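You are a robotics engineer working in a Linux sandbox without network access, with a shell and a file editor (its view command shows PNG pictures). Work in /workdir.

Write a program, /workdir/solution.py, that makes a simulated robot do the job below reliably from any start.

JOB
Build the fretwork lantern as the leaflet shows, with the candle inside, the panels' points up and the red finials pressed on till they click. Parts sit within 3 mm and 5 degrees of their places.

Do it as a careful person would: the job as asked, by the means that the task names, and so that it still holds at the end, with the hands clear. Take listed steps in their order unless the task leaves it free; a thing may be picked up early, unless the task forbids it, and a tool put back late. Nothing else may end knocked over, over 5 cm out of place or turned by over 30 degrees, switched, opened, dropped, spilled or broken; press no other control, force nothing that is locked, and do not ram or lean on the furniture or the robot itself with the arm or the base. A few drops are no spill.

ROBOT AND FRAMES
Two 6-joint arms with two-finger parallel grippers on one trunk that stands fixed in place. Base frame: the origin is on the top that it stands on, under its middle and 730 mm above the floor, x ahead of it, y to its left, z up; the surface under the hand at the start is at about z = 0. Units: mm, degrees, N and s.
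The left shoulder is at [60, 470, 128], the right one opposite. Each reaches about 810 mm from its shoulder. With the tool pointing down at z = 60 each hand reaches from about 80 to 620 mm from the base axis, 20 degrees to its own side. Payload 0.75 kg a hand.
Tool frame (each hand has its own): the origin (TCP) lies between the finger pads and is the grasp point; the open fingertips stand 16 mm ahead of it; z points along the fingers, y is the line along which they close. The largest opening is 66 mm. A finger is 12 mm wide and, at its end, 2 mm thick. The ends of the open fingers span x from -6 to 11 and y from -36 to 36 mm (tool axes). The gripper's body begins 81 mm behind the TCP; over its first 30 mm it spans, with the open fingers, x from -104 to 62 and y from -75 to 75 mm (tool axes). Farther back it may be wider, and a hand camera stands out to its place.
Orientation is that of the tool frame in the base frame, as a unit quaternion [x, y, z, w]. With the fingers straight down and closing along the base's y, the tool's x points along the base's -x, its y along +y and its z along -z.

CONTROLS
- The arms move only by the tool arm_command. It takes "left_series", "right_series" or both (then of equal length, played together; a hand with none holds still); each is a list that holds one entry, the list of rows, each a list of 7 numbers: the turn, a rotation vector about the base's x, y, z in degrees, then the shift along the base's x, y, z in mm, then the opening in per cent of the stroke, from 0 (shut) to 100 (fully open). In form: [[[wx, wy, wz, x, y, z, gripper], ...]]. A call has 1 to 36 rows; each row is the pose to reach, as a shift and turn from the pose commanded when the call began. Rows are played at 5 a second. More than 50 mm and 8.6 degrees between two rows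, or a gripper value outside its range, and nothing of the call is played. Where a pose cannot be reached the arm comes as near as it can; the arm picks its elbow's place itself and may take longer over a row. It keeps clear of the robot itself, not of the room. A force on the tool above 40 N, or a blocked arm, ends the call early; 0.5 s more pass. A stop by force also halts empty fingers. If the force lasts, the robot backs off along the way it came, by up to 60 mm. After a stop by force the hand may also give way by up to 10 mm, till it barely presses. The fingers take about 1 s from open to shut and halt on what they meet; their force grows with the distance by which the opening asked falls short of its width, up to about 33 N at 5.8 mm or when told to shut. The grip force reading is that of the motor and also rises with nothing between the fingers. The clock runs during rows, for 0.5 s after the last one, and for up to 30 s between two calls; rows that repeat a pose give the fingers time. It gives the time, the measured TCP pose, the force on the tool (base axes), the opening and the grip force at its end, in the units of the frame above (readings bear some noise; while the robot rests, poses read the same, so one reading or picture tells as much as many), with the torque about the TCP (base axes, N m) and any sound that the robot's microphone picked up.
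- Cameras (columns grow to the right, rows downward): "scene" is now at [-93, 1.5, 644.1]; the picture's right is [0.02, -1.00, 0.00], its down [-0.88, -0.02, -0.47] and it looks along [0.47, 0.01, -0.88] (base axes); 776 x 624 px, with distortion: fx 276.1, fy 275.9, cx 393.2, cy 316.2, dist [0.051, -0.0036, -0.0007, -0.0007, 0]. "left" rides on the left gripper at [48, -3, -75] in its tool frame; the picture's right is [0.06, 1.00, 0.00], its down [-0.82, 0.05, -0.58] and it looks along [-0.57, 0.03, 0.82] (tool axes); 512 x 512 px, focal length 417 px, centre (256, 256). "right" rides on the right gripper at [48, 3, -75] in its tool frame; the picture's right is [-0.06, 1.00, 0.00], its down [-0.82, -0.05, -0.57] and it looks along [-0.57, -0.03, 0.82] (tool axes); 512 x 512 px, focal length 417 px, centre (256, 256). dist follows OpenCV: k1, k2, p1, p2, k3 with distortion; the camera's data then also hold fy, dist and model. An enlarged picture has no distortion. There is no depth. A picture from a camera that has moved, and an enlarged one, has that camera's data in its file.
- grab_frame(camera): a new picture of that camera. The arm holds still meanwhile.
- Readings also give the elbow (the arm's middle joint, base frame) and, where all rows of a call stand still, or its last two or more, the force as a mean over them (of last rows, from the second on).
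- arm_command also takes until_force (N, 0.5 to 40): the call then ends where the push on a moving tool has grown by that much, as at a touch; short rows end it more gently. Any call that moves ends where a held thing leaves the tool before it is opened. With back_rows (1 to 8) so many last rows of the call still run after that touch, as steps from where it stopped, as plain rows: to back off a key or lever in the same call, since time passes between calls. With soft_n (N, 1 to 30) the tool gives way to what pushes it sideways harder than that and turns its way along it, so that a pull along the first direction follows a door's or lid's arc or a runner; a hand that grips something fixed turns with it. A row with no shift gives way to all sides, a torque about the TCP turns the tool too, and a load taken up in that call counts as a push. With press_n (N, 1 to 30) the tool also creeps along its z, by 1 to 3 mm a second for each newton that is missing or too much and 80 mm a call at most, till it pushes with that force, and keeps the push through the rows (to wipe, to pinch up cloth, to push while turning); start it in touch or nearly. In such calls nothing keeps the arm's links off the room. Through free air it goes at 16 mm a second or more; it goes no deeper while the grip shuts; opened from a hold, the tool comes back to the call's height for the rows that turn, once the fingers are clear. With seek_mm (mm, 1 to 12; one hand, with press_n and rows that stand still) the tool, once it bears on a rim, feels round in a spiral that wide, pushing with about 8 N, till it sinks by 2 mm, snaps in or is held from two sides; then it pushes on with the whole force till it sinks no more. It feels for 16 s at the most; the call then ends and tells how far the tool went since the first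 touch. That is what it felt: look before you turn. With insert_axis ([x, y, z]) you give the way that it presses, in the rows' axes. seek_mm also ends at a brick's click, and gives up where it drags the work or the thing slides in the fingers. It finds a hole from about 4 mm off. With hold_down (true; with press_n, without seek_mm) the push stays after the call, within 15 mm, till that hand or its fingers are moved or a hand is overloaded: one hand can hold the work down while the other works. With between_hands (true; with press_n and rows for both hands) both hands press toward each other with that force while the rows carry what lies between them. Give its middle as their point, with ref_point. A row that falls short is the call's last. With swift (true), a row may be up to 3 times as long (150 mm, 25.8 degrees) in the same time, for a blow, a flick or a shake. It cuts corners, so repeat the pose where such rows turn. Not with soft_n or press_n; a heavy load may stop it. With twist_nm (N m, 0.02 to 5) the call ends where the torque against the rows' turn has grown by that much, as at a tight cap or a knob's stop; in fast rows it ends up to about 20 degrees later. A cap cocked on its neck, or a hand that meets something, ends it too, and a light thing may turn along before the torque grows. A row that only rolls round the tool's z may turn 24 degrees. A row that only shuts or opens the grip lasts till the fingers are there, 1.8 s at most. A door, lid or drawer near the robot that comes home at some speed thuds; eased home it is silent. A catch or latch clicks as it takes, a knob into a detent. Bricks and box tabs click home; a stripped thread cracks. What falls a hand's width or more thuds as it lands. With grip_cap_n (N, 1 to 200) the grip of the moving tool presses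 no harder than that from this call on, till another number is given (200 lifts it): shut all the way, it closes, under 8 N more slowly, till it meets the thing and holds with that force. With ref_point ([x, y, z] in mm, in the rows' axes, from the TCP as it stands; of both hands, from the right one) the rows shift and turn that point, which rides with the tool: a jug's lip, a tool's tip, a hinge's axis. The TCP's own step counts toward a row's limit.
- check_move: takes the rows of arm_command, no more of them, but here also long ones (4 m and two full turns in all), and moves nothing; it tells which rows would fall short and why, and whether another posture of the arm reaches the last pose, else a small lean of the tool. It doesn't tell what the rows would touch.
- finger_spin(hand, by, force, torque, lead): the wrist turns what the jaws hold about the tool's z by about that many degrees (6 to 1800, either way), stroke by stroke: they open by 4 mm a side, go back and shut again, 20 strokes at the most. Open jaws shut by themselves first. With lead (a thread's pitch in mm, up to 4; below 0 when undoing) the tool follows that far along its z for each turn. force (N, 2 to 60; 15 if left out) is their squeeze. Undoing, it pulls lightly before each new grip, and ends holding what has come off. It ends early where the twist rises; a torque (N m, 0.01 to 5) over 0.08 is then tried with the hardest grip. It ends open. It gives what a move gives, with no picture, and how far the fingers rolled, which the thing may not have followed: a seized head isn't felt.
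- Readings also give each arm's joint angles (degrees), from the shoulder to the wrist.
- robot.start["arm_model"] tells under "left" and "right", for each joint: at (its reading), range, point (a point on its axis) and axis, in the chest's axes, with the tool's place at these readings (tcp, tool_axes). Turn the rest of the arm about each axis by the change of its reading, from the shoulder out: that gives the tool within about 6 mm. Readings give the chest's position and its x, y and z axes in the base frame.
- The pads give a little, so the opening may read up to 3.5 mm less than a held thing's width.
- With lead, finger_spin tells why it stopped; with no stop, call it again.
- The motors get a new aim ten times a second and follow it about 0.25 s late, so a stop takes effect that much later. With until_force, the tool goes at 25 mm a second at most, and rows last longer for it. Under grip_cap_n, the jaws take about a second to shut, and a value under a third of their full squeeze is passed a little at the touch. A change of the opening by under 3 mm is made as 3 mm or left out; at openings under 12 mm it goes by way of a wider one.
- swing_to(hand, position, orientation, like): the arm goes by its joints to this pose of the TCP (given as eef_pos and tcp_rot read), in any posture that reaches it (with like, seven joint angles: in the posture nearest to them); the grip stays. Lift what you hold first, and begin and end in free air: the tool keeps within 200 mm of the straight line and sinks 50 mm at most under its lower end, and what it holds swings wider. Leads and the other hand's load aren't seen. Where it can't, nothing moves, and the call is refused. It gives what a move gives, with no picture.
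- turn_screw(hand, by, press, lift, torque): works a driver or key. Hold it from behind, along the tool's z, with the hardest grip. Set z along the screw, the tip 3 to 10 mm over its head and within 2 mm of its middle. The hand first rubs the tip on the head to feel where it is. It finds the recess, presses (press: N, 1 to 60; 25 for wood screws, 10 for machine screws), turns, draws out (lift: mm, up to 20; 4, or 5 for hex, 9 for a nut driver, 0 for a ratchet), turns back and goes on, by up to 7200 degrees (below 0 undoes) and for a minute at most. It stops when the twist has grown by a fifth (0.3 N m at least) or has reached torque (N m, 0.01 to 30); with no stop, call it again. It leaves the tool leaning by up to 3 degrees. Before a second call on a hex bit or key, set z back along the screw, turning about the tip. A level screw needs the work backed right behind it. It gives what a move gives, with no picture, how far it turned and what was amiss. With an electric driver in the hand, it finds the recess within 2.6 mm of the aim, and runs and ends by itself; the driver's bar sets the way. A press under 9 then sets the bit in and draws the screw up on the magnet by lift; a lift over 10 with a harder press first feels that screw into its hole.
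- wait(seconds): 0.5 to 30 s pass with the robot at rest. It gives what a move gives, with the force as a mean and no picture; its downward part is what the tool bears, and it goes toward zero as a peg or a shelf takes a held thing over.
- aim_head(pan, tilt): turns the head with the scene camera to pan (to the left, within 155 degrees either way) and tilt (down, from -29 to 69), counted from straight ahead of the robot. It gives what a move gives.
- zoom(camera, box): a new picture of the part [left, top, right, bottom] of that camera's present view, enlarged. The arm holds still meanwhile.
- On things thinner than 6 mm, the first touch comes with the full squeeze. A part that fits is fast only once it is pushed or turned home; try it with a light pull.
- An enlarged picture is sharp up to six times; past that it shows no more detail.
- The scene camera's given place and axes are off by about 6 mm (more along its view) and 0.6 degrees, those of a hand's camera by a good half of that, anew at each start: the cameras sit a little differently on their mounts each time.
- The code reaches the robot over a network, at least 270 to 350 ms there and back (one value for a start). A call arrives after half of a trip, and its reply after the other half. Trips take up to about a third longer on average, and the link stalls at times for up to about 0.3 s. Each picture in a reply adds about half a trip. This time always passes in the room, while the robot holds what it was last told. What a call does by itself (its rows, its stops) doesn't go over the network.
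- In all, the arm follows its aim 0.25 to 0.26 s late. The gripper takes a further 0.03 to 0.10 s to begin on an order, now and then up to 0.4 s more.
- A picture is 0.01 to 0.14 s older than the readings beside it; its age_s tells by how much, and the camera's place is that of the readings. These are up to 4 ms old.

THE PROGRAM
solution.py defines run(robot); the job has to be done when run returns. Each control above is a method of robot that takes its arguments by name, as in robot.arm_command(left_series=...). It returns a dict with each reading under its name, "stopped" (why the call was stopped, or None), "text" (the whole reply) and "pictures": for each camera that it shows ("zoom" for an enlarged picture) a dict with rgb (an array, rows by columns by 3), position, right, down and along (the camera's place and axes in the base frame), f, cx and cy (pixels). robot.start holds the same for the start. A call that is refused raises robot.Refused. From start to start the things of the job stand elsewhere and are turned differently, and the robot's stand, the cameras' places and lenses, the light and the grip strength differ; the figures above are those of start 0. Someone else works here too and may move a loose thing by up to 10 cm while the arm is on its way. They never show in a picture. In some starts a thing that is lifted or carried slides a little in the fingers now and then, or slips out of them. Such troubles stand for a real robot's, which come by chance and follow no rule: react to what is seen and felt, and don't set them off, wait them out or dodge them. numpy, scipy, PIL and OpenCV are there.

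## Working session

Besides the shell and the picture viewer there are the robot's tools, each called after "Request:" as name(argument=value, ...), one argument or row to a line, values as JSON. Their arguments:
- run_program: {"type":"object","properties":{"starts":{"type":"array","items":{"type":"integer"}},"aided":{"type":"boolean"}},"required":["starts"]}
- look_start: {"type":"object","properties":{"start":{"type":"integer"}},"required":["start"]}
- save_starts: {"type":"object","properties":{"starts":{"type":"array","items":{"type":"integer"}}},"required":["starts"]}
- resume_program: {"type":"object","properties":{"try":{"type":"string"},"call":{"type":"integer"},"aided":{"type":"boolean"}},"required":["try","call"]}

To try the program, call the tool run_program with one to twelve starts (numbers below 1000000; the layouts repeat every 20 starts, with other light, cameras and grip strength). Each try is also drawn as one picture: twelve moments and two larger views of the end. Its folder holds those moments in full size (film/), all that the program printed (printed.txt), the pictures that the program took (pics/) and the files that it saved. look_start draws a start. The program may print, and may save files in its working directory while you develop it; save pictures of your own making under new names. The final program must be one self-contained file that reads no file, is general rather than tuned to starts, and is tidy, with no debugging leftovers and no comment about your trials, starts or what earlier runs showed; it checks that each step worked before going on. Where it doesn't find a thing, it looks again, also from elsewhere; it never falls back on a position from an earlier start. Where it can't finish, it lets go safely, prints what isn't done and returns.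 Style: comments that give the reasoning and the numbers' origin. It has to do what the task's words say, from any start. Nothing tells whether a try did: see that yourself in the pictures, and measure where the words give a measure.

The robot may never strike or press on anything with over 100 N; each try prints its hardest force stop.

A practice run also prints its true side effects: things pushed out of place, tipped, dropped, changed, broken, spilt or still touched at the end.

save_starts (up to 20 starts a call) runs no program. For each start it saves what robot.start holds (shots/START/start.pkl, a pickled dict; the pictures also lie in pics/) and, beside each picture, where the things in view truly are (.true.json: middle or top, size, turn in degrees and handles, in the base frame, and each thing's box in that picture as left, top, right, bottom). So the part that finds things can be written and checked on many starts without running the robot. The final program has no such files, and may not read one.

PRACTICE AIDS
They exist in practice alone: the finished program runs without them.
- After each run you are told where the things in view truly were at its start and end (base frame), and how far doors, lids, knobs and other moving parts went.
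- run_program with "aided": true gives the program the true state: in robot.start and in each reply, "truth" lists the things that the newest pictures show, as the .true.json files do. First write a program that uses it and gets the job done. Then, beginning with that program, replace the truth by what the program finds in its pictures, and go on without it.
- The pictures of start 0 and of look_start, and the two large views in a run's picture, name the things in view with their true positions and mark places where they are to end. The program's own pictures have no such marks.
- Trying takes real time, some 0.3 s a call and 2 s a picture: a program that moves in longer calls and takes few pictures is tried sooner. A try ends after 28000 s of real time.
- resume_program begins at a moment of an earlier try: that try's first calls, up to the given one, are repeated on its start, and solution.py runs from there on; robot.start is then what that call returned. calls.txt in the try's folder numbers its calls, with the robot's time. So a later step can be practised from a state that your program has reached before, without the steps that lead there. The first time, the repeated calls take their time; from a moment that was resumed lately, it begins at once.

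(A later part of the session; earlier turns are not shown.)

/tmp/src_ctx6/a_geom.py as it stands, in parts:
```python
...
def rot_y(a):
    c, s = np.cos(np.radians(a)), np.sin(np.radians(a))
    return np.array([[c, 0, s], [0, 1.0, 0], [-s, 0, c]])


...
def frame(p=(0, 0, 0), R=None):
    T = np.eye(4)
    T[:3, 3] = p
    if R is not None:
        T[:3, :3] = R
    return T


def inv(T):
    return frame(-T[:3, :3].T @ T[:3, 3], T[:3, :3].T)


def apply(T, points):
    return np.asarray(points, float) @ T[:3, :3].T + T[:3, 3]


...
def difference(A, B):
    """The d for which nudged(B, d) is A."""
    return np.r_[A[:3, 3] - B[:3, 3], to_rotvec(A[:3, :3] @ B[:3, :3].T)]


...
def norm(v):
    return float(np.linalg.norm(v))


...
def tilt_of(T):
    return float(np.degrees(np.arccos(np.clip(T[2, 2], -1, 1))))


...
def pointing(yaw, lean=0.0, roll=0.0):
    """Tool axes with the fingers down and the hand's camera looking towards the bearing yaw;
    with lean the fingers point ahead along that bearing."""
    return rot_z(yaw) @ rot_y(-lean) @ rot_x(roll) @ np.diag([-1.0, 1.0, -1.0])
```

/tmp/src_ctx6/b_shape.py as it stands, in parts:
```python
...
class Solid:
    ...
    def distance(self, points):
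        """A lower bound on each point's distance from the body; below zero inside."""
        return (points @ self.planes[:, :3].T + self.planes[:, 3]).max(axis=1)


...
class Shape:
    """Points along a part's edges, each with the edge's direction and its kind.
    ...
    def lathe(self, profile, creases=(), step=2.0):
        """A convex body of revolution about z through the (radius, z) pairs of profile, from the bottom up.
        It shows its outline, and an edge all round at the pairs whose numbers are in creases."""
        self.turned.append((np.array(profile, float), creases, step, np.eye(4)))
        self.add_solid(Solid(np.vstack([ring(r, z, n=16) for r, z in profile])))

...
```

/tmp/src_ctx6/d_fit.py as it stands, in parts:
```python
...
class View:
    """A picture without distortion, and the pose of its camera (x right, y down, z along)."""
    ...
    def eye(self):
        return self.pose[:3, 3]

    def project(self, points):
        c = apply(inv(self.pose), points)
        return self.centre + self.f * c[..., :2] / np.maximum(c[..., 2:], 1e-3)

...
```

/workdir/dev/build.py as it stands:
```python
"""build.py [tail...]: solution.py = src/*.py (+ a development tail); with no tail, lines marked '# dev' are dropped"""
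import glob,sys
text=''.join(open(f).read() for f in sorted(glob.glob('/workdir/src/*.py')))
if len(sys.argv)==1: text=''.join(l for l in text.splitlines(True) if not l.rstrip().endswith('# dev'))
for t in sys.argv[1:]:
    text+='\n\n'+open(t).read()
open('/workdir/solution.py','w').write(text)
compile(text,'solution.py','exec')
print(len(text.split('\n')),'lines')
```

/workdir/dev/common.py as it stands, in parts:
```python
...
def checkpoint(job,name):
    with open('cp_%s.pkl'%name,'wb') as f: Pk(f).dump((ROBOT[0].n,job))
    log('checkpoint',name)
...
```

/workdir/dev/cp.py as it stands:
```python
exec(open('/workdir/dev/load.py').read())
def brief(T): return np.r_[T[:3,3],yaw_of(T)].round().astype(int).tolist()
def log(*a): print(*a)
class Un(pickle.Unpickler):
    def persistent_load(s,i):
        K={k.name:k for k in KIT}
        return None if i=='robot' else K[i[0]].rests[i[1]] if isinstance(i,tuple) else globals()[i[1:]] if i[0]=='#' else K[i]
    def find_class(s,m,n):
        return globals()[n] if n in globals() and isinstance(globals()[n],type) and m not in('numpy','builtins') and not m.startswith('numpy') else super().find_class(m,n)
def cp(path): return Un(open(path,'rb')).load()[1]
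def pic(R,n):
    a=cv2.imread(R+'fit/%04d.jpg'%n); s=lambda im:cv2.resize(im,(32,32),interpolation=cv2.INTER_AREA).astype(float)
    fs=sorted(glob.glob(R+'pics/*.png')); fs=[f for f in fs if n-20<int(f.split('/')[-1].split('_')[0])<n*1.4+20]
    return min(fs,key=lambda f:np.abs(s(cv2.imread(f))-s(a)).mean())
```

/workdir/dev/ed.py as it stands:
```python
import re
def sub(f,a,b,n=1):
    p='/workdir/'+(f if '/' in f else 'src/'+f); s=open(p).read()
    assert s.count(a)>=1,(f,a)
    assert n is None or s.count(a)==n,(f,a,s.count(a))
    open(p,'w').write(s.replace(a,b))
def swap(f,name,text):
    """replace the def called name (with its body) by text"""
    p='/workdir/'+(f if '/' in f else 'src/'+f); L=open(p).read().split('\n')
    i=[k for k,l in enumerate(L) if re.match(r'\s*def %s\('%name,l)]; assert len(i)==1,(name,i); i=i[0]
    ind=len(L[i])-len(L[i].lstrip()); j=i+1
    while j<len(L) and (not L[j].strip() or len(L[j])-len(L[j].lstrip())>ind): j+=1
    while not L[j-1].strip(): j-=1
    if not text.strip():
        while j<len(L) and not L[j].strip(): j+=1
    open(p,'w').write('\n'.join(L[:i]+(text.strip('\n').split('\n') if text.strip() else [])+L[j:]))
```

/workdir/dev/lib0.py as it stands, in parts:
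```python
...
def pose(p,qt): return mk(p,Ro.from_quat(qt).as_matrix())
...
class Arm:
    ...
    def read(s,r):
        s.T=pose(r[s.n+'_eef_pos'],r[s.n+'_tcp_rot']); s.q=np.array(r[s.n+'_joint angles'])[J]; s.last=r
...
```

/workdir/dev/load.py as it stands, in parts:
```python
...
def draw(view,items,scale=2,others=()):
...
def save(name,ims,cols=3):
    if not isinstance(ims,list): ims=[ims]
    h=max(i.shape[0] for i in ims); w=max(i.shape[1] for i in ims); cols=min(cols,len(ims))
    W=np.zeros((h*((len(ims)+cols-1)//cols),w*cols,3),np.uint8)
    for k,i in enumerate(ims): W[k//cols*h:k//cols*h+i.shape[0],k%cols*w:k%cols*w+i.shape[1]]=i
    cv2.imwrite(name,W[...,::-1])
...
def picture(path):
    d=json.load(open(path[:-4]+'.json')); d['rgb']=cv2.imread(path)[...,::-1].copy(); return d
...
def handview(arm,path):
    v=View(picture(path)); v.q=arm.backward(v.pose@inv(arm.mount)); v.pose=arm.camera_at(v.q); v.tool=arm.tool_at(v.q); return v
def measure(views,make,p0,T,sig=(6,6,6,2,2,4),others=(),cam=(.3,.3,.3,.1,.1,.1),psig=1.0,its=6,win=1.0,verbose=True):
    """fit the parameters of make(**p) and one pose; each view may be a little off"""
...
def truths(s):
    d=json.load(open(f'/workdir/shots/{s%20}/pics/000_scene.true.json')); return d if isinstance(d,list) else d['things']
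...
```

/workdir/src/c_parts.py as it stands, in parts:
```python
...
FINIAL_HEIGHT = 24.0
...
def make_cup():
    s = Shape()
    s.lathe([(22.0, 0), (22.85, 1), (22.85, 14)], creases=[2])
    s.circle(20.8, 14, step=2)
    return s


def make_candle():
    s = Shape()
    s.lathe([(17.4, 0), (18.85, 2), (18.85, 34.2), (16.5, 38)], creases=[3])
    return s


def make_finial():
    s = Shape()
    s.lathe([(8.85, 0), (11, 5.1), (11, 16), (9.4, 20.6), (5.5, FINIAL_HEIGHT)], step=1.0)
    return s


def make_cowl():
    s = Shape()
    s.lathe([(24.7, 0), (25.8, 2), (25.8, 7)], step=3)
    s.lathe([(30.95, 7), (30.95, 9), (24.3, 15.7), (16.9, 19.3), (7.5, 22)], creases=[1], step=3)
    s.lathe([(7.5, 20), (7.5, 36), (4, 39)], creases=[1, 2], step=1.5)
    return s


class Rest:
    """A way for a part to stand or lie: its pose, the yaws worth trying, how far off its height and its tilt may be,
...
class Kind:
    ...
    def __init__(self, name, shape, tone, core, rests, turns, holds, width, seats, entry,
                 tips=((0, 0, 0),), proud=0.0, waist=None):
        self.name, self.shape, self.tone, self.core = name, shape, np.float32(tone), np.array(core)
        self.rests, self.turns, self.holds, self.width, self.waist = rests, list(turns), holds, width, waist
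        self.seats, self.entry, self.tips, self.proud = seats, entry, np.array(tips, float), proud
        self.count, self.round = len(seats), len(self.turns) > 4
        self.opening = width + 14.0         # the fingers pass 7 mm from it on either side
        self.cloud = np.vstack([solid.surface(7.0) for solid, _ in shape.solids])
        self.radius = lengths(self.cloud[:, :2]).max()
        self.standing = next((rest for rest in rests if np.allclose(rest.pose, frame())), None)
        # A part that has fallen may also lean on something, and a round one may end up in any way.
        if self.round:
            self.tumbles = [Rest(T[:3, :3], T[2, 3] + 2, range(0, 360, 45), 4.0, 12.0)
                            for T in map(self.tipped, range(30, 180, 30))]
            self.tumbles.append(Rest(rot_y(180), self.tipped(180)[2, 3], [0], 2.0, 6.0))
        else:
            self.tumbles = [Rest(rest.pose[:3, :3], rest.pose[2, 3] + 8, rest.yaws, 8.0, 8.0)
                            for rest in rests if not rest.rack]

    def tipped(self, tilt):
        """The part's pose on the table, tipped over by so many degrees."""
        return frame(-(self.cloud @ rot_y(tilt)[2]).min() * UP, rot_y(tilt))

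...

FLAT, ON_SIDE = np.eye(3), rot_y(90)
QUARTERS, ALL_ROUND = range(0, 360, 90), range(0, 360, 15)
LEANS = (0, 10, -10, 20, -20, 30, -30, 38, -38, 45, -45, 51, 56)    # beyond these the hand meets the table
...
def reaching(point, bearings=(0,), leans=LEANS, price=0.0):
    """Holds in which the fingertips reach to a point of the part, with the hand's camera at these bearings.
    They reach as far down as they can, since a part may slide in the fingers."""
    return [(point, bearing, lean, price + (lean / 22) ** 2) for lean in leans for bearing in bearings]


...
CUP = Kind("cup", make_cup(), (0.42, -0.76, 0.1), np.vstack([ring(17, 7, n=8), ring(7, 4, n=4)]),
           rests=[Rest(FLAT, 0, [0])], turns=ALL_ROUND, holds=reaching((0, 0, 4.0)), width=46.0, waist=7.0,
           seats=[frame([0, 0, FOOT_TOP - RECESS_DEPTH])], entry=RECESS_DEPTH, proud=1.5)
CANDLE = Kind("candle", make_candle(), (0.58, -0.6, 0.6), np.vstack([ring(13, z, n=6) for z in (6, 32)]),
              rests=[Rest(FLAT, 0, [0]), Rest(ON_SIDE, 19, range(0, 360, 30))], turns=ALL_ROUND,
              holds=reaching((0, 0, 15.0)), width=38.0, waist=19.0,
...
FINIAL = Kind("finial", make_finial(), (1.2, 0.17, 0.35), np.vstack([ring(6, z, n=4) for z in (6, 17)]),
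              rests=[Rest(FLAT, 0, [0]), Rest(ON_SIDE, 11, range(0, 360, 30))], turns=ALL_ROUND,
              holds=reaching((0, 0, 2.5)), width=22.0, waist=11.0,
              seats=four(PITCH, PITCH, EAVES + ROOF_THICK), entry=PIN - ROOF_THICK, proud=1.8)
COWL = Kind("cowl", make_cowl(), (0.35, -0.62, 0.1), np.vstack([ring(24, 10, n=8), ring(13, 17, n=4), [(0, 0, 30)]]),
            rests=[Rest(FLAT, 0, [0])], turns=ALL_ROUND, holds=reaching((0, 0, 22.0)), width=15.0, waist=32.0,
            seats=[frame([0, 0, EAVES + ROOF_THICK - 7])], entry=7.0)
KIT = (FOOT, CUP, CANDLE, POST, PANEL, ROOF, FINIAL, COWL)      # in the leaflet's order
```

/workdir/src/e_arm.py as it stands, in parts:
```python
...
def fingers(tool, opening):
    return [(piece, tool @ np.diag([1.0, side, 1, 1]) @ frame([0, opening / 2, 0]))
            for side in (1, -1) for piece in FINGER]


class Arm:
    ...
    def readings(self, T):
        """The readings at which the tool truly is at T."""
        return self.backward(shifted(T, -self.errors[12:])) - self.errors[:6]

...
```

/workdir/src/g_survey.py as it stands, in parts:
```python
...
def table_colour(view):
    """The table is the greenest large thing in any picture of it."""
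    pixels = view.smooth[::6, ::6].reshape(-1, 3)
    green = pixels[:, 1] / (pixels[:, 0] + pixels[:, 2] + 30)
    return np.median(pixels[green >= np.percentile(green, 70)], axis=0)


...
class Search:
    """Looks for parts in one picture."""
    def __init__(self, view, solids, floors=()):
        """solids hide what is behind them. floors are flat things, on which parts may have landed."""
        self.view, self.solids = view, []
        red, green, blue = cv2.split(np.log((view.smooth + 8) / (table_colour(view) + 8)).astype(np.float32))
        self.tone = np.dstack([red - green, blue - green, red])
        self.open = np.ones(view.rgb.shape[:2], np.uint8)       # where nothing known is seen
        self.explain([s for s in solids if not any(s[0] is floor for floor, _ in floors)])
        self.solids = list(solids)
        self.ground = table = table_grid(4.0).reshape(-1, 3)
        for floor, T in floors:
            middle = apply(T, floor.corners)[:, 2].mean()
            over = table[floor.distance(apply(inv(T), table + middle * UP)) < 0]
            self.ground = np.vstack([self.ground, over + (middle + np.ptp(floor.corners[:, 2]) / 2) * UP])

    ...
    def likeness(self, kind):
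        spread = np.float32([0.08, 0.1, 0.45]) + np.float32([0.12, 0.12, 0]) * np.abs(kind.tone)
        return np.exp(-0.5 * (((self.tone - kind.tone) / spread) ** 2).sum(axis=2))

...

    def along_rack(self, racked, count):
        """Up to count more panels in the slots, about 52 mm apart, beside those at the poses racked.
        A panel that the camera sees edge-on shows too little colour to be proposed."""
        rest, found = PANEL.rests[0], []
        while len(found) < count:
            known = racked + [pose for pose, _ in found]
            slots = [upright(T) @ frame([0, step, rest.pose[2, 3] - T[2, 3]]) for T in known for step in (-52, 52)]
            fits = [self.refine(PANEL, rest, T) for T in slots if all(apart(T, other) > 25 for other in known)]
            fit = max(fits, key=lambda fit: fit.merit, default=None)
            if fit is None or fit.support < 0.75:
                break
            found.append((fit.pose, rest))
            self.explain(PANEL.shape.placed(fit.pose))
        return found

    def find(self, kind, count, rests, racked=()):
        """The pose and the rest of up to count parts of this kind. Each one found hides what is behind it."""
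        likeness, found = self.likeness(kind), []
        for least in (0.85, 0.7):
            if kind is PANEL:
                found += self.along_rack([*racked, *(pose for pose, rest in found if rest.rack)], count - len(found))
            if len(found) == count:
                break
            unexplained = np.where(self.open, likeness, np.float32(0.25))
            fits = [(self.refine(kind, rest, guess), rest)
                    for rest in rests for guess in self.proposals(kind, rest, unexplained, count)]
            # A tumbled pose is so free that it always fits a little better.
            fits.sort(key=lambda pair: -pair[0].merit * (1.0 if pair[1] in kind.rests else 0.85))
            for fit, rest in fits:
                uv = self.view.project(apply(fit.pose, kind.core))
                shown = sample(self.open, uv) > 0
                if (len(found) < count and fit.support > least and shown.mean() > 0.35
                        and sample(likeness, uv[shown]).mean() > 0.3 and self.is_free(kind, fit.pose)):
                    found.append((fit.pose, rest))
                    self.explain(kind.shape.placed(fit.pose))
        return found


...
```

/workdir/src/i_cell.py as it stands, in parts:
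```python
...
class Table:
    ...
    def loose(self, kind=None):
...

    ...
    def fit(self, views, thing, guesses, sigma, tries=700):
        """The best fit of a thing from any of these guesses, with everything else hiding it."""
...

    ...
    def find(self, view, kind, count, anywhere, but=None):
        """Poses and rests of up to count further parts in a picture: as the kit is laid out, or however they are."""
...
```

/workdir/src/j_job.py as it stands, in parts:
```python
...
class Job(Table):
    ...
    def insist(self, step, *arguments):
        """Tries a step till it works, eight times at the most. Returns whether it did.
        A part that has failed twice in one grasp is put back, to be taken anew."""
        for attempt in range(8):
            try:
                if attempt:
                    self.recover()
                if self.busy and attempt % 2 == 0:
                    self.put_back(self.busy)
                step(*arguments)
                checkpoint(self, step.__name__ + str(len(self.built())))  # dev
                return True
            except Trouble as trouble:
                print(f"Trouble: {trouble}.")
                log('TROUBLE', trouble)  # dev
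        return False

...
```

View /tmp/m.png

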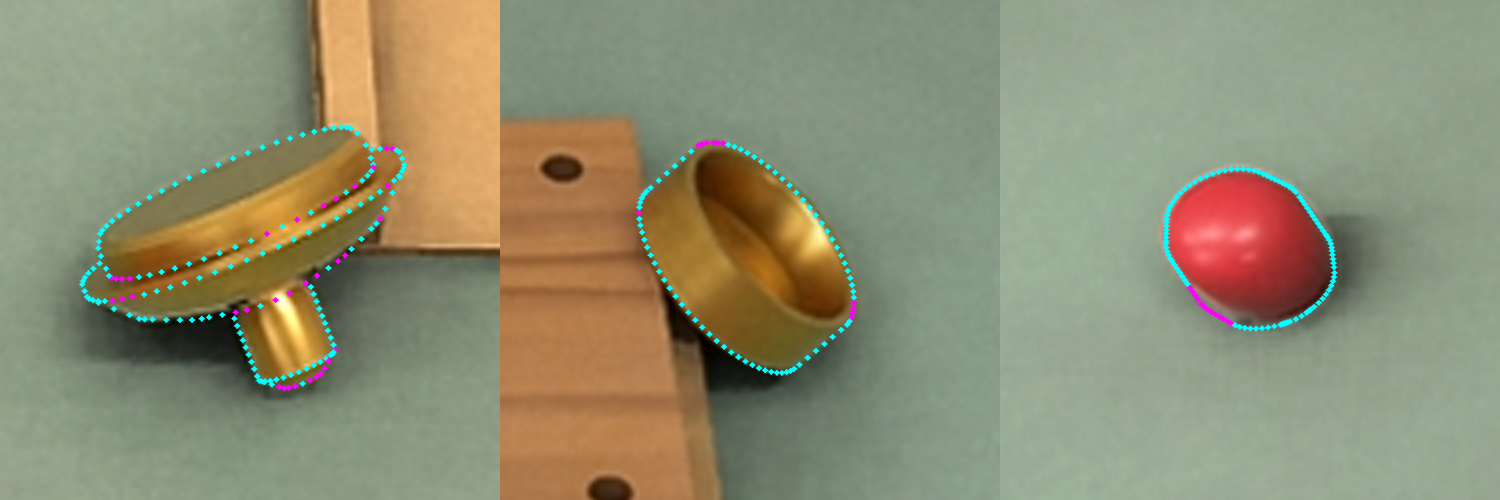

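```bash
cd /workdir && sed -n '/^class Shape/,/^def hidden/p' src/b_shape.py
```

```text
class Shape:
    """Points along a part's edges, each with the edge's direction and its kind.

    An edge has the material on its left, seen from outside the part. Kind RIM says that the
    other side is a hole, which is the darker side; kind EDGE says nothing about the sides.
    """
    EDGE, RIM = 0, 1

    def __init__(self):
        self.samples = np.zeros((0, 8))     # point, direction, kind, weight
        self.turned = []                    # round bodies, whose edges depend on the point of view
        self.solids = []                    # (solid, pose)

    def _add(self, points, directions, kind, weight):
        extra = np.tile([kind, weight], (len(points), 1))
        self.samples = np.vstack([self.samples, np.c_[points, directions, extra]])

    def line(self, a, b, step=3.0, kind=EDGE, weight=1.0):
        a, b = np.array(a, float), np.array(b, float)
        n = max(1, round(norm(b - a) / step))
        t = (np.arange(n)[:, None] + 1.0) / (n + 1.0)
        self._add(a + t * (b - a), np.tile(unit(b - a), (n, 1)), kind, weight)

    def outline(self, corners, z, **how):
        for a, b in zip(corners, corners[1:] + corners[:1]):
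            self.line((*a, z), (*b, z), **how)

    def circle(self, radius, z, centre=(0, 0), step=3.0, kind=EDGE, weight=1.0):
        points = ring(radius, z, centre, max(8, round(2 * np.pi * radius / step)))
        along = unit(np.cross(UP, points - (*centre, z)))
        self._add(points, -along if kind == self.RIM else along, kind, weight)

    def lathe(self, profile, creases=(), step=2.0):
        """A convex body of revolution about z through the (radius, z) pairs of profile, from the bottom up.
        It shows its outline, and an edge all round at the pairs whose numbers are in creases."""
        self.turned.append((np.array(profile, float), creases, step, np.eye(4)))
        self.add_solid(Solid(np.vstack([ring(r, z, n=16) for r, z in profile])))

    def add_solid(self, solid):
        self.solids.append((solid, np.eye(4)))

    def joined(self, other, T):
        """This shape together with another one at the pose T in it."""
        both = Shape()
        moved = other.samples.copy()
        moved[:, :3] = apply(T, moved[:, :3])
        moved[:, 3:6] = moved[:, 3:6] @ T[:3, :3].T
        both.samples = np.vstack([self.samples, moved])
        both.turned = self.turned + [(*rest, T @ P) for *rest, P in other.turned]
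        both.solids = self.solids + [(s, T @ P) for s, P in other.solids]
        return both

    def placed(self, T):
        return [(s, T @ P) for s, P in self.solids]

    def seen_from(self, eye):
        """The samples, with the outlines that the round surfaces show from eye (in the part's frame)."""
        rows = [self.samples]
        for profile, creases, step, P in self.turned:
            points, directions = outline_of(profile, creases, step, apply(inv(P), eye))
            rest = np.tile([self.EDGE, 1.0], (len(points), 1))
            rows.append(np.c_[apply(P, points), directions @ P[:3, :3].T, rest])
        return np.vstack(rows)


def outline_of(profile, creases, step, eye):
    """Points and directions along the edges that a body of revolution shows from eye."""
    normals = np.vstack([[0, -1], unit(np.diff(profile, axis=0))[:, ::-1] * (1, -1), [0, 1]])
    bearing, far = np.arctan2(eye[1], eye[0]), max(np.hypot(eye[0], eye[1]), 1e-6)
    points, directions = [], []
    for k, (r, z) in enumerate(profile):
        # A circle of the profile is an outline where one face beside it turns to the eye and the other away.
        circle = ring(r, z, n=max(8, round(2 * np.pi * r / step)))
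        out = unit(circle * (1, 1, 0))
        below, above = (n_r * (out @ eye - r) + n_z * (eye[2] - z) > 0 for n_r, n_z in normals[k:k + 2])
        shown = (below | above) if k in creases else (below != above)
        points.append(circle[shown])
        directions.append(np.cross(UP, out[shown]))
        # So are the two lines of the cone above it where its normal is square to the line of sight.
        n_r, n_z = normals[k + 1]
        c = (n_r * r + n_z * (z - eye[2])) / (n_r * far) if abs(n_r) > 1e-6 else 2.0
        if abs(c) < 0.98:
            n = max(1, round(norm(profile[k + 1] - profile[k]) / step))
            t = (np.arange(n)[:, None] + 0.5) / n
            for a in (bearing - np.arccos(c), bearing + np.arccos(c)):
                low, high = (np.array([p * np.cos(a), p * np.sin(a), h]) for p, h in profile[k:k + 2])
                points.append(low + t * (high - low))
                directions.append(np.tile(unit(high - low), (n, 1)))
    return np.vstack(points), np.vstack(directions)


def hidden(eye, points, solids, margin):
```

```bash
cd /workdir && cat > /tmp/e.py <<'E'
exec(open('/workdir/dev/ed.py').read())
sub('c_parts.py','(22.85, 14)], creases=[2])','(22.85, 14)], creases=[0, 2])')
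sub('c_parts.py','(16.5, 38)], creases=[3])','(16.5, 38)], creases=[0, 3])')
sub('c_parts.py','(5.5, FINIAL_HEIGHT)], step=1.0)','(5.5, FINIAL_HEIGHT)], creases=[0], step=1.0)')
sub('c_parts.py','(25.8, 7)], step=3)','(25.8, 7)], creases=[0], step=3)')
E
python3 /tmp/e.py; cat > dev/t_refind.py <<'E'
exec(open('/workdir/dev/cp.py').read())
K={k.name:k for k in KIT}
for S in sys.argv[2:]:
    R='/workdir/runs/%s_start%s/'%(sys.argv[1],S); L=[l.split() for l in open(R+'log.txt')]
    last=None; done=set()
    for p in L:
        if p[2]=='checkpoint': last=p[3]
        if 'lean' in p: kind=K[p[2]]; side=p[4]; src=np.array([float(x.strip('[,]')) for x in p[8:11]])
        if p[2]=='seen' and kind.round and (kind not in done or kind is FINIAL):
            done.add(kind); j=cp(R+'cp_%s.pkl'%last); j.lost=[]; arm=j.arms[side=='right']
            v=handview(arm,pic(R,int(p[0]))); v.screens=fingers(v.tool,kind.opening)
            t=min(j.loose(kind),key=lambda t:norm(t.pose[:3,3]-src)); t0=time.time()
            f=j.find(v,kind,1,True,but=t)
            print(S,p[0],kind.name,p[3],[((P[:3,3]-src).round(),round(tilt_of(P)),(kind.rests+kind.tumbles).index(r)) for P,r in f],'%.1fs'%(time.time()-t0),flush=True)
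E
(OMP_NUM_THREADS=1 python3 dev/t_refind.py 032 10 20 36 > /tmp/o1 2>&1 & OMP_NUM_THREADS=1 python3 dev/t_refind.py 032 13 21 34 > /tmp/o2 2>&1; wait); cat /tmp/o1 /tmp/o2
```

```text
10 84 cup 1.0 [] 0.4s
10 108 candle 0.91 [(array([-0., -0., -1.]), 0, 0)] 4.5s
10 380 finial 1.0 [(array([1., 0., 0.]), 1, 0)] 1.9s
10 407 finial 0.98 [(array([ 1., -1., -1.]), 0, 0)] 1.9s
10 447 finial 0.97 [(array([ 0., -0., -0.]), 1, 0)] 1.9s
10 480 finial 0.86 [] 6.8s
10 512 cowl 0.92 [(array([ 1., -0.,  1.]), 0, 0)] 4.7s
20 53 finial 0.98 [(array([-0.,  0., -0.]), 0, 0)] 1.8s
20 106 cup 0.94 [(array([-1., -1., -0.]), 0, 0)] 4.1s
20 148 candle 1.0 [(array([-1.,  0.,  0.]), 0, 0)] 4.5s
20 471 finial 0.96 [(array([ 0., -0.,  1.]), 0, 0)] 1.8s
20 502 finial 0.96 [(array([-0.,  0., -0.]), 1, 0)] 1.9s
20 532 finial 0.98 [(array([-0.,  1.,  0.]), 0, 0)] 2.1s
20 561 finial 0.99 [(array([-2., -0., -1.]), 1, 0)] 1.8s
20 613 cowl 0.94 [(array([-1.,  1.,  1.]), 0, 0)] 4.9s
36 69 finial 1.0 [(array([ 0.,  1., -1.]), 1, 0)] 1.9s
36 82 finial 0.98 [(array([ 1.,  0., -1.]), 1, 0)] 1.7s
36 98 candle 0.91 [(array([-1.,  0.,  1.]), 0, 0)] 3.7s
36 152 cup 0.98 [(array([0., 1., 0.]), 1, 0)] 4.3s
36 459 finial 0.98 [(array([0., 1., 0.]), 1, 0)] 1.5s
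36 496 finial 0.99 [(array([ 0., -0.,  1.]), 0, 0)] 1.6s
36 534 finial 0.98 [(array([-0., -0.,  1.]), 1, 0)] 1.6s
36 562 finial 0.97 [(array([-1.,  0., -1.]), 1, 0)] 1.8s
36 592 cowl 0.94 [(array([0., 1., 0.]), 0, 0)] 4.2s
13 87 cup 0.98 [(array([1., 0., 1.]), 0, 0)] 4.1s
13 110 candle 0.95 [(array([0., 0., 1.]), 0, 0)] 4.4s
13 389 finial 1.0 [(array([-0., -1., -0.]), 1, 0)] 1.9s
13 421 finial 1.0 [(array([ 0., -0.,  1.]), 0, 0)] 1.9s
13 459 finial 0.96 [(array([0., 0., 0.]), 1, 0)] 1.9s
13 492 finial 0.81 [(array([-1.,  3., -0.]), 18, 2)] 1.9s
13 524 cowl 0.92 [(array([ 0., -1.,  1.]), 0, 0)] 4.8s
21 96 cup 1.0 [] 0.4s
21 120 candle 0.97 [(array([1., 2., 1.]), 1, 0)] 4.4s
21 470 finial 0.99 [(array([ 1., -0.,  1.]), 0, 0)] 2.6s
21 512 finial 0.98 [(array([2., 0., 0.]), 0, 0)] 3.0s
21 545 finial 0.99 [(array([1., 0., 1.]), 1, 0)] 1.8s
21 576 finial 0.87 [(array([ 5., -1., -0.]), 18, 2)] 1.9s
21 604 cowl 0.87 [(array([-0., -0.,  0.]), 0, 0)] 4.9s
34 90 cup 0.98 [(array([-0.,  1.,  0.]), 0, 0)] 4.3s
34 113 candle 1.0 [(array([-0.,  1.,  0.]), 0, 0)] 4.1s
34 373 finial 1.0 [(array([ 1.,  0., -0.]), 1, 0)] 1.7s
34 404 finial 1.0 [(array([-0., -1., -1.]), 6, 2)] 1.9s
34 444 finial 0.95 [(array([-0.,  1., -0.]), 1, 0)] 1.8s
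34 510 finial 0.85 [(array([-1.,  2., -0.]), 10, 2)] 1.8s
34 543 cowl 0.82 [(array([-0.,  0.,  1.]), 0, 0)] 8.4s
```

```bash
cd /workdir && cat > /tmp/a.py <<'E'
exec(open('/workdir/dev/cp.py').read())
ims=[]
for S,n in ((10,84),(21,96),(13,87),(10,480)):
    R='/workdir/runs/032_start%d/'%S; v=View(picture(pic(R,n))); s=Search(v,[]); k=CUP if n<200 else FINIAL
    print(table_colour(v),s.tone[200:260,230:290].reshape(-1,3).mean(0))
    ims+=[cv2.resize(v.rgb,(380,380))]
    if S==10 and n==480: ims[-1]=cv2.resize(cv2.imread(R+'fit/0480.jpg')[...,::-1][100:480,200:580],(380,380))
save('/tmp/m.png',ims,4)
E
python3 /tmp/a.py
```

```text
[163.89 166.88 134.31] [ 0.04 -0.01 -0.05]
[130.77 149.77 127.96] [ 0.04 -0.04 -0.09]
[108.34 126.99 106.52] [ 0.16 -0.32 -0.11]
[157.33 157.22 129.16] [ 0.09  0.06 -0.19]
```

View /tmp/m.png

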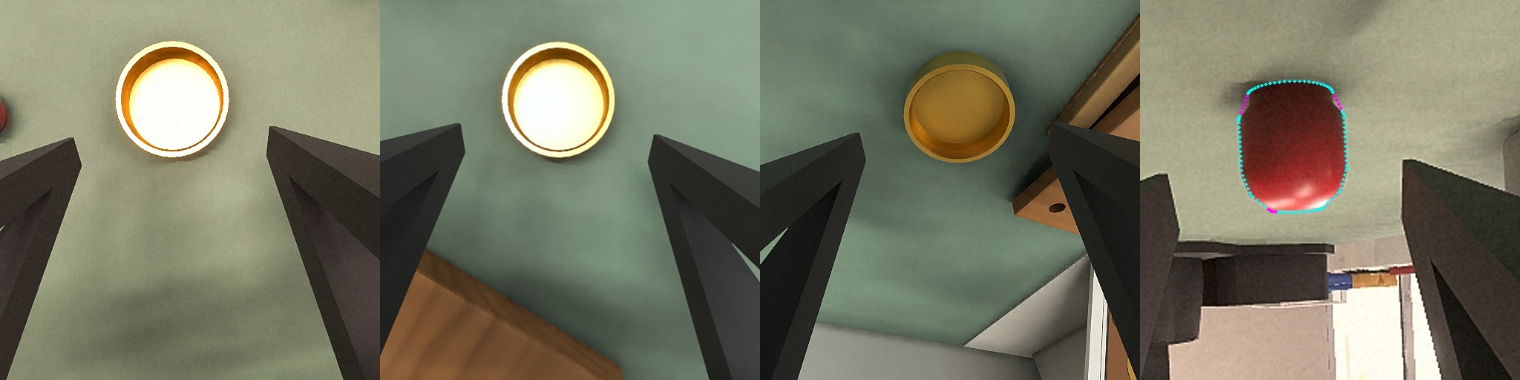

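```bash
cd /workdir && cat > /tmp/a.py <<'E'
exec(open('/workdir/dev/cp.py').read())
def make(r0,z0,r1,z1,z2,z3,r4,z4,r5):
    s=Shape()
    s.lathe([(r0,0),(r0,z0)],creases=[0],step=.7)
    s.lathe([(r0+.01,z0),(r1,z1),(11,z2),(11,z3),(r4,z4),(r5,24)],step=.7)
    return s
ims=[]
for S,n,c,side in ((10,480,'install14',1),(13,492,'install14',1),(21,576,'install14',1),(34,510,'install14',1)):
    R='/workdir/runs/032_start%d/'%S; j=cp(R+'cp_%s.pkl'%c); 
    side=[l.split()[4] for l in open(R+'log.txt') if ' lean ' in l and int(l.split()[0])<n][-1]; arm=j.arms[side=='right']
    v=handview(arm,pic(R,n)); v.screens=fingers(v.tool,36); t=j.loose(FINIAL)[0]
    p,T,Ts=measure([v],make,dict(r0=8.9,z0=3.,r1=10.5,z1=4.5,z2=7.,z3=16.,r4=9.4,z4=20.6,r5=5.5),t.pose,sig=(4,4,1,1,1,.1),psig=.8)
    im=draw(v,[(make(**p),Ts[0])],3); u=(v.project(apply(T,[0,0,12]))*3).astype(int); ims.append(im[max(u[1]-190,0):u[1]+190,u[0]-190:u[0]+190])
save('/tmp/m.png',ims,4)
E
python3 /tmp/a.py
```

```text
r0=8.63(0.15) z0=2.91(0.14) r1=10.51(0.31) z1=4.72(0.42) z2=6.83(0.71) z3=16.34(0.58) r4=9.59(0.28) z4=20.93(0.33) r5=5.17(0.39)
  pose [123.85  13.15  -1.07] -0.02 2.6 support [0.89]
r0=9.25(0.28) z0=3.00(0.80) r1=10.24(0.27) z1=3.81(0.54) z2=7.52(0.64) z3=16.57(0.61) r4=9.96(0.26) z4=20.74(0.39) r5=5.50(0.80)
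  pose [151.95 -24.03  -2.43] 0.03 7.82 support [0.94]
r0=8.90(0.80) z0=3.00(0.80) r1=10.50(0.80) z1=4.50(0.80) z2=7.01(0.80) z3=15.99(0.80) r4=9.40(0.80) z4=20.60(0.80) r5=5.50(0.80)
  pose [ 282.01 -270.95   -1.66] -0.03 6.14 support [1.]
r0=8.90(0.80) z0=3.00(0.80) r1=10.50(0.80) z1=4.50(0.80) z2=7.00(0.80) z3=15.94(0.70) r4=9.32(0.53) z4=20.66(0.70) r5=5.50(0.80)
  pose [198.7  -67.68  10.81] -97.23 78.39 support [0.22]
```

View /tmp/m.png

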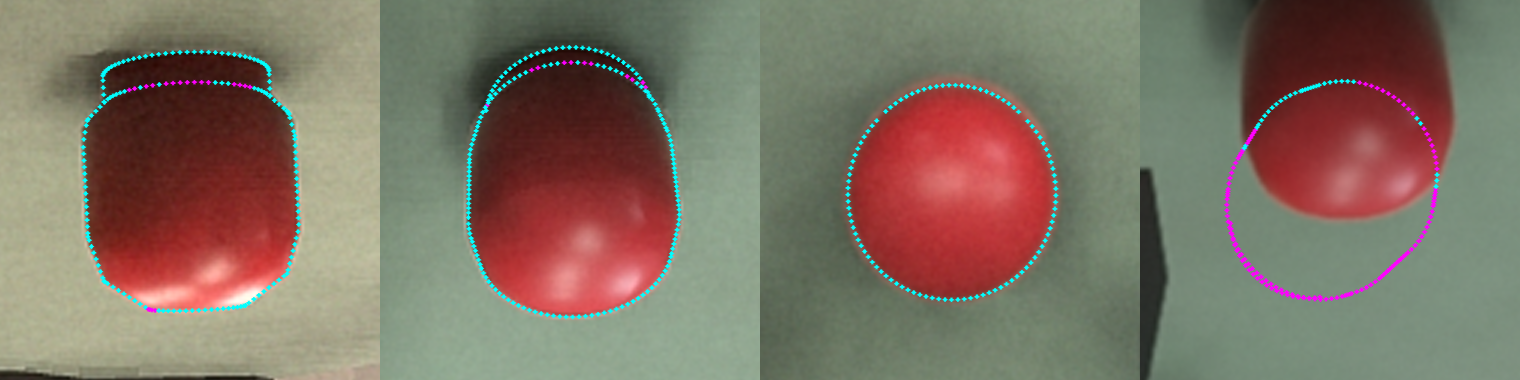

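```bash
cd /workdir && cat > /tmp/e.py <<'E'
exec(open('/workdir/dev/ed.py').read())
sub('c_parts.py','''s.lathe([(8.85, 0), (11, 5.1), (11, 16), (9.4, 20.6), (5.5, FINIAL_HEIGHT)], creases=[0], step=1.0)''','''s.lathe([(8.7, 0), (8.7, 3), (10.5, 4.7), (11, 6.8), (11, 16.3), (9.6, 20.8), (5.3, FINIAL_HEIGHT)],
            creases=[0], step=1.0)''')
sub('g_survey.py','''        return np.exp(-0.5 * (((self.tone - kind.tone) / spread) ** 2).sum(axis=2))''','''        likeness = np.exp(-0.5 * (((self.tone - kind.tone) / spread) ** 2).sum(axis=2))
        if kind in (CUP, COWL):         # brass may mirror the lamp
            likeness[self.view.smooth[..., :2].min(axis=2) > 240] = 0.6
        return likeness''')
E
python3 /tmp/e.py; (OMP_NUM_THREADS=1 python3 dev/t_refind.py 032 10 34 > /tmp/o1 2>&1 & OMP_NUM_THREADS=1 python3 dev/t_refind.py 032 13 21 > /tmp/o2 2>&1; wait); cat /tmp/o1 /tmp/o2 | grep -v "), [01], 0)"
```

```text
10 480 finial 0.86 [] 7.3s
34 444 finial 0.95 [(array([-2.,  1., -1.]), 8, 2)] 1.7s
34 510 finial 0.85 [(array([-1., -1., -1.]), 8, 2)] 1.8s
21 576 finial 0.87 [(array([ 5., -1., -1.]), 18, 2)] 1.7s
```

```bash
cd /workdir && cat > /tmp/e.py <<'E'
exec(open('/workdir/dev/ed.py').read())
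sub('c_parts.py','''        # A part that has fallen may also lean on something, and a round one may end up in any way.
''','''        # A part that has fallen may also lean on something.
''')
sub('c_parts.py','''            self.tumbles.append(Rest(rot_y(180), self.tipped(180)[2, 3], [0], 2.0, 6.0))
''','')
sub('c_parts.py','self.tumbles = [Rest(T[:3, :3], T[2, 3] + 2,','self.leanings = [Rest(T[:3, :3], T[2, 3] + 2,')
sub('c_parts.py','''                            for T in map(self.tipped''','''                             for T in map(self.tipped''')
sub('c_parts.py','''self.tumbles = [Rest(rest.pose[:3, :3], rest.pose[2, 3] + 8, rest.yaws, 8.0, 8.0)
''','''self.leanings = [Rest(rest.pose[:3, :3], rest.pose[2, 3] + 8, rest.yaws, 8.0, 8.0)
 ''')
sub('i_cell.py','kind.tumbles','kind.leanings',None)
sub('c_parts.py','''FLAT, ON_SIDE = np.eye(3), rot_y(90)
QUARTERS, ALL_ROUND = range(0, 360, 90), range(0, 360, 15)''','''FLAT, ON_SIDE, ON_HEAD = np.eye(3), rot_y(90), rot_y(180)
QUARTERS, TWELFTHS, ALL_ROUND = range(0, 360, 90), range(0, 360, 30), range(0, 360, 15)''')
sub('c_parts.py','range(0, 360, 30)','TWELFTHS',None)
sub('c_parts.py','range(0, 360, 90), TWELFTHS,','range(0, 360, 90), range(0, 360, 30),')
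sub('c_parts.py','''           rests=[Rest(FLAT, 0, [0])], turns=ALL_ROUND, holds=reaching((0, 0, 4.0)), width=46.0, waist=7.0,
''','''           rests=[Rest(FLAT, 0, [0]), Rest(ON_SIDE, 23, TWELFTHS), Rest(ON_HEAD, 14, [0])], turns=ALL_ROUND,
           holds=reaching((0, 0, 4.0)), width=46.0, waist=7.0,
''')
sub('c_parts.py','Rest(ON_SIDE, 19, TWELFTHS)], turns=ALL_ROUND,\n              holds','Rest(ON_SIDE, 19, TWELFTHS), Rest(ON_HEAD, 39, [0], 2.0, 4.0)],\n              turns=ALL_ROUND, holds')
sub('c_parts.py','Rest(ON_SIDE, 11, TWELFTHS)], turns=ALL_ROUND,','Rest(ON_SIDE, 11, TWELFTHS), Rest(ON_HEAD, 24, [0])], turns=ALL_ROUND,')
sub('c_parts.py','''            rests=[Rest(FLAT, 0, [0])], turns=ALL_ROUND, holds=reaching((0, 0, 22.0)),''','''            rests=[Rest(FLAT, 0, [0]), Rest(rot_y(132), 29, TWELFTHS, 1.5, 3.0)],       # upset, it lies on knob and rim
            turns=ALL_ROUND, holds=reaching((0, 0, 22.0)),''')
sub('g_survey.py','''        self.solids = list(solids)
''','''        self.solids, self.floors = list(solids), list(floors)
''')
sub('g_survey.py','''    def along_rack(''','''    def leans(self, kind, T):
        """Whether there is anything for the part to lean on."""
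        cloud = apply(T, kind.cloud)
        return any(solid.distance(apply(inv(P), cloud)).min() < 6 for solid, P in self.solids + self.floors)

    def along_rack(''')
sub('g_survey.py','''            # A tumbled pose is so free that it always fits a little better.
''','''            # A leaning pose is so free that it always fits a little better.
            fits = [(fit, rest) for fit, rest in fits if rest in kind.rests or self.leans(kind, fit.pose)]
''')
sub('dev/t_refind.py','kind.tumbles','kind.leanings')
E
python3 /tmp/e.py; (OMP_NUM_THREADS=1 python3 dev/t_refind.py 032 10 34 36 > /tmp/o1 2>&1 & OMP_NUM_THREADS=1 python3 dev/t_refind.py 032 13 21 37 > /tmp/o2 2>&1; wait); cat /tmp/o1 /tmp/o2 | grep -v "), [01], 0)"; python3 -c "
exec(open('/workdir/dev/load.py').read())
print([(t,round(COWL.tipped(t)[2,3]+(rot_y(t)@[0,0,11])[2],2),round(COWL.tipped(t)[2,3],1)) for t in range(120,145,2)])"; python3 dev/plot.py 15 2>&1 | tail -3; sed -n 1,12p dev/plot.py
```

```text
10 480 finial 0.86 [] 8.3s
37 677 finial 0.92 [] 6.7s
[(120, np.float64(25.8), np.float64(31.3)), (122, np.float64(25.19), np.float64(31.0)), (124, np.float64(24.54), np.float64(30.7)), (126, np.float64(23.86), np.float64(30.3)), (128, np.float64(23.16), np.float64(29.9)), (130, np.float64(22.42), np.float64(29.5)), (132, np.float64(22.3), np.float64(29.7)), (134, np.float64(22.76), np.float64(30.4)), (136, np.float64(23.19), np.float64(31.1)), (138, np.float64(23.6), np.float64(31.8)), (140, np.float64(24.02), np.float64(32.4)), (142, np.float64(24.53), np.float64(33.2)), (144, np.float64(25.0), np.float64(33.9))]
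import numpy as np,cv2
def panel(series,xr,yr,title='',w=300,h=240,line=False):
    im=np.full((h,w,3),255,np.uint8)
    f=lambda x,y:(int((x-xr[0])/(xr[1]-xr[0])*w),int(h-(y-yr[0])/(yr[1]-yr[0])*h))
    cv2.line(im,f(xr[0],0),f(xr[1],0),(180,)*3); cv2.line(im,f(0,yr[0]),f(0,yr[1]),(180,)*3)
    for (x,y),c in zip(series,[(200,0,0),(0,0,220),(0,150,0),(200,120,0),(150,0,150),(0,0,0)]):
        pts=[f(a,b) for a,b in zip(x,y)]
        for p in pts: cv2.circle(im,p,1,c,-1)
        if line: cv2.polylines(im,[np.array(pts)],False,c)
    cv2.putText(im,f'{title} x{xr} y{yr}',(3,12),0,.36,(0,0,0)); cv2.rectangle(im,(0,0),(w-1,h-1),(0,0,0))
    return im
```

Request:
look_start(
  start=15,
)

```text
clock: 0.0
left_eef_pos: [284.6, 344.0, 282.2]
left_tcp_rot: [0.002, 1.0, 0.004, -0.007]
left_wrist_force: [0.9, -0.2, 0.3]
left_torque: [0.0, 0.01, -0.03]
left_opening: 65.9
left_grasp_force: 0.0
left_joint angles: [29.3, -17.8, 0.0, 98.2, 0.0, 100.6, 29.1]
left_elbow: [30.0, 487.1, 432.0]
right_eef_pos: [286.4, -11.4, 212.2]
right_tcp_rot: [-0.004, 1.0, -0.011, -0.006]
right_wrist_force: [0.3, -0.7, 0.2]
right_torque: [-0.01, 0.01, 0.03]
right_opening: 65.9
right_grasp_force: 0.1
right_joint angles: [63.7, 36.6, 0.0, 38.2, 0.1, 106.6, 63.1]
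right_elbow: [160.1, -266.8, 333.0]
chest position: [-0.1, -0.2, 128.1]
chest axes: [[1.0, 0.0, 0.0], [0.0, 1.0, 0.0], [0.0, 0.0, 1.0]]
head pan, tilt: [1.2, 64.6]
pictures: runs/033_start15/pics/000_scene.png, runs/033_start15/pics/000_right.png, runs/033_start15/pics/000_left.png
```

View /workdir/runs/033_start15/pics/000_scene.png

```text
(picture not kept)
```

```bash
cd /workdir && cat > /tmp/a.py <<'E'
exec(open('/workdir/dev/load.py').read())
for t in truths(15): print(t['name'],np.round(t['centre'][:2]),round(t['yaw']))
E
python3 /tmp/a.py; sed -i 's/Rest(rot_y(132), 29,/Rest(rot_y(131), 29.5,/' src/c_parts.py
```

```text
lantern foot [ 58. 261.] 128
grooved post [173. 336.] 0
fretwork panel [303. 322.] 0
grooved post [173. 282.] 90
fretwork panel [303. 268.] 0
grooved post [173. 228.] -90
fretwork panel [303. 218.] 0
grooved post [173. 174.] 0
fretwork panel [303. 168.] 0
brass candle cup [267. -46.] -84
votive candle [ 199. -188.] -133
lantern roof [ 343. -154.] -91
brass cowl [ 195. -318.] 153
wooden finial [254.  89.] 61
wooden finial [-69. -99.] 172
wooden finial [ 140. -104.] 70
```

```bash
cd /workdir && cat > dev/t_reach.py <<'E'
def run(robot):
    print(robot.start["arm_model"]["right"])
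    arms={n:Arm(robot,n) for n in("left","right")}
    def ask(n,T):
        a=arms[n]; start=frame(robot.start[n+"_eef_pos"],Rotation.from_quat(robot.start[n+"_tcp_rot"]).as_matrix())
        row=np.r_[np.roll(difference(T,start),3),50].tolist()
        try: t=robot.check_move(**{n+"_series":[[row]]})["text"]
        except robot.Refused as e: t='REFUSED '+str(e)
        print(n,T[:3,3].round(),T[:3,2].round(2),a.readings(T).round(),t[:420].replace('\n',' | '))
    for yaw,lean in ((180,0),(90,0),(180,30),(200,45),(200,56),(150,45),(90,45)):
        ask("right",frame([-69,-99,25],pointing(yaw,lean)))
    for yaw,lean in ((90,0),(180,0),(180,30),(180,45)):
        ask("right",frame([10,-275,25],pointing(yaw,lean)))
    for p,yaw,lean in (((23,234),128,0),((23,234),-52,0),((85,226),38,0),((85,226),218,0),((85,226),218,15),((31,296),38,0),((93,288),128,0)):
        ask("left",frame([*p,35],pointing(yaw,lean)))
E
python3 dev/build.py dev/t_reach.py
```

```text
2191 lines
```

Request:
run_program(
  starts=[15],
)

```text
start 15: the program ran to its end; ended at 7 s after 18 calls; force stops 0; side effects: none; picture: runs/034_start15/film.png
truly, at the start (base frame, mm): lantern foot middle [58.0, 261.0, 11.0], turned 128.0 degrees; grooved post middle [173.0, 336.0, 75.0], turned 0.0 degrees; fretwork panel middle [303.0, 322.0, 56.0], turned 0.0 degrees; grooved post middle [173.0, 282.0, 75.0], turned 90.0 degrees; fretwork panel middle [303.0, 268.0, 56.0], turned 0.0 degrees; grooved post middle [173.0, 228.0, 75.0], turned -90.0 degrees; fretwork panel middle [303.0, 218.0, 56.0], turned 0.0 degrees; grooved post middle [173.0, 174.0, 75.0], turned 0.0 degrees; fretwork panel middle [303.0, 168.0, 56.0], turned 0.0 degrees; brass candle cup middle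 [267.0, -46.0, 7.0], turned -84.0 degrees; votive candle middle [199.0, -188.0, 20.0], turned -133.0 degrees; lantern roof middle [343.0, -154.0, 17.0], turned -91.0 degrees; brass cowl middle [195.0, -318.0, 20.0], turned 153.0 degrees; wooden finial middle [254.0, 89.0, 12.0], turned 61.0 degrees; wooden finial middle [-69.0, -99.0, 12.0], turned 172.0 degrees; wooden finial middle [140.0, -104.0, 12.0], turned 70.0 degrees
truly, at the end (base frame, mm): lantern foot middle [58.0, 261.0, 11.0], turned 128.0 degrees; grooved post middle [173.0, 336.0, 75.0], turned 0.0 degrees; fretwork panel middle [303.0, 322.0, 56.0], turned 0.0 degrees; grooved post middle [173.0, 282.0, 75.0], turned 90.0 degrees; fretwork panel middle [303.0, 268.0, 56.0], turned 0.0 degrees; grooved post middle [173.0, 228.0, 75.0], turned -90.0 degrees; fretwork panel middle [303.0, 218.0, 56.0], turned 0.0 degrees; grooved post middle [173.0, 174.0, 75.0], turned 0.0 degrees; fretwork panel middle [303.0, 168.0, 56.0], turned 0.0 degrees; brass candle cup middle [267.0, -46.0, 7.0], turned -84.0 degrees; votive candle middle [199.0, -188.0, 20.0], turned -133.0 degrees; lantern roof middle [343.0, -154.0, 17.0], turned -91.0 degrees; brass cowl middle [195.0, -318.0, 20.0], turned 153.0 degrees; wooden finial middle [254.0, 89.0, 12.0], turned 61.0 degrees; wooden finial middle [-69.0, -99.0, 12.0], turned 172.0 degrees; wooden finial middle [140.0, -104.0, 12.0], turned 70.0 degrees
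182.0 mm and 77.0 degrees; no clear posture reaches the last pose from here; it does with the tool turned by [0.0, 30.0, -1.0] degrees about the base axes)
right [  10. -275.   25.] [-0.5   0.   -0.87] [  76.   -8.  150.   37.   53. -131.] every row is in reach
right [  10. -275.   25.] [-0.71  0.   -0.71] [  65.    1.  149.   46.   62. -149.] right hand would fall short: row 1 (row 1: joint 6 at its end (1 is at the shoulder); short by 147.0 mm and 62.0 degrees; another posture of the arm reaches the last pose)
left [ 23. 234.  35.] [ 0.  0. -1.] [  99.   -9.  140.    0.   48. -133.] left hand would fall short: row 1 (row 1: the arm would meet the robot's body; short by 122.0 mm and 41.0 degrees; no clear posture reaches the last pose from here; it does with the tool turned by [-18.0, 24.0, 0.0] degrees about the base axes)
left [ 23. 234.  35.] [ 0.  0. -1.] [ 99.  -9. 140.   0.  48.  47.] left hand would fall short: row 1 (row 1: the arm would meet the robot's body; short by 122.0 mm and 17.0 degrees; no clear posture reaches the last pose from here; it does with the tool turned by [-18.0, 24.0, 0.0] degrees about the base axes)
left [ 85. 226.  35.] [ 0.  0. -1.] [ 84.  -7. 139.   0.  49. 122.] left hand would fall short: row 1 (row 1: the arm would meet the robot's body; short by 51.0 mm and 5.0 degrees; no clear posture reaches the last pose from here; it does with the tool turned by [-9.0, 12.0, 0.0] degrees about the base axes)
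left [ 85. 226.  35.] [ 0.  0. -1.] [ 84.  -7. 139.   0.  49. -58.] left hand would fall short: row 1 (row 1: the arm would meet the robot's body; short by 44.0 mm and 19.0 degrees; no clear posture reaches the last pose from here; it does with the tool turned by [-9.0, 12.0, 0.0] degrees about the base axes)
left [ 85. 226.  35.] [-0.2  -0.16 -0.97] [ 73. -10. 144.  21.  43. -84.] every row is in reach
left [ 31. 296.  35.] [ 0.  0. -1.] [ 99. -21. 151.   0.  49. 137.] left hand would fall short: row 1 (row 1: the arm would meet the robot's body; short by 98.0 mm and 11.0 degrees; no clear posture reaches the last pose from here; it does with the tool turned by [4.0, 30.0, 0.0] degrees about the base axes)
left [ 93. 288.  35.] [ 0.  0. -1.] [  80.  -19.  150.    0.   49. -152.] left hand would fall short: row 1 (row 1: joint 6 at its end (1 is at the shoulder); short by 54.0 mm and 21.0 degrees; no clear posture reaches the last pose from here; it does with the tool turned by [-15.0, 2.0, 0.0] degrees about the base axes)
```

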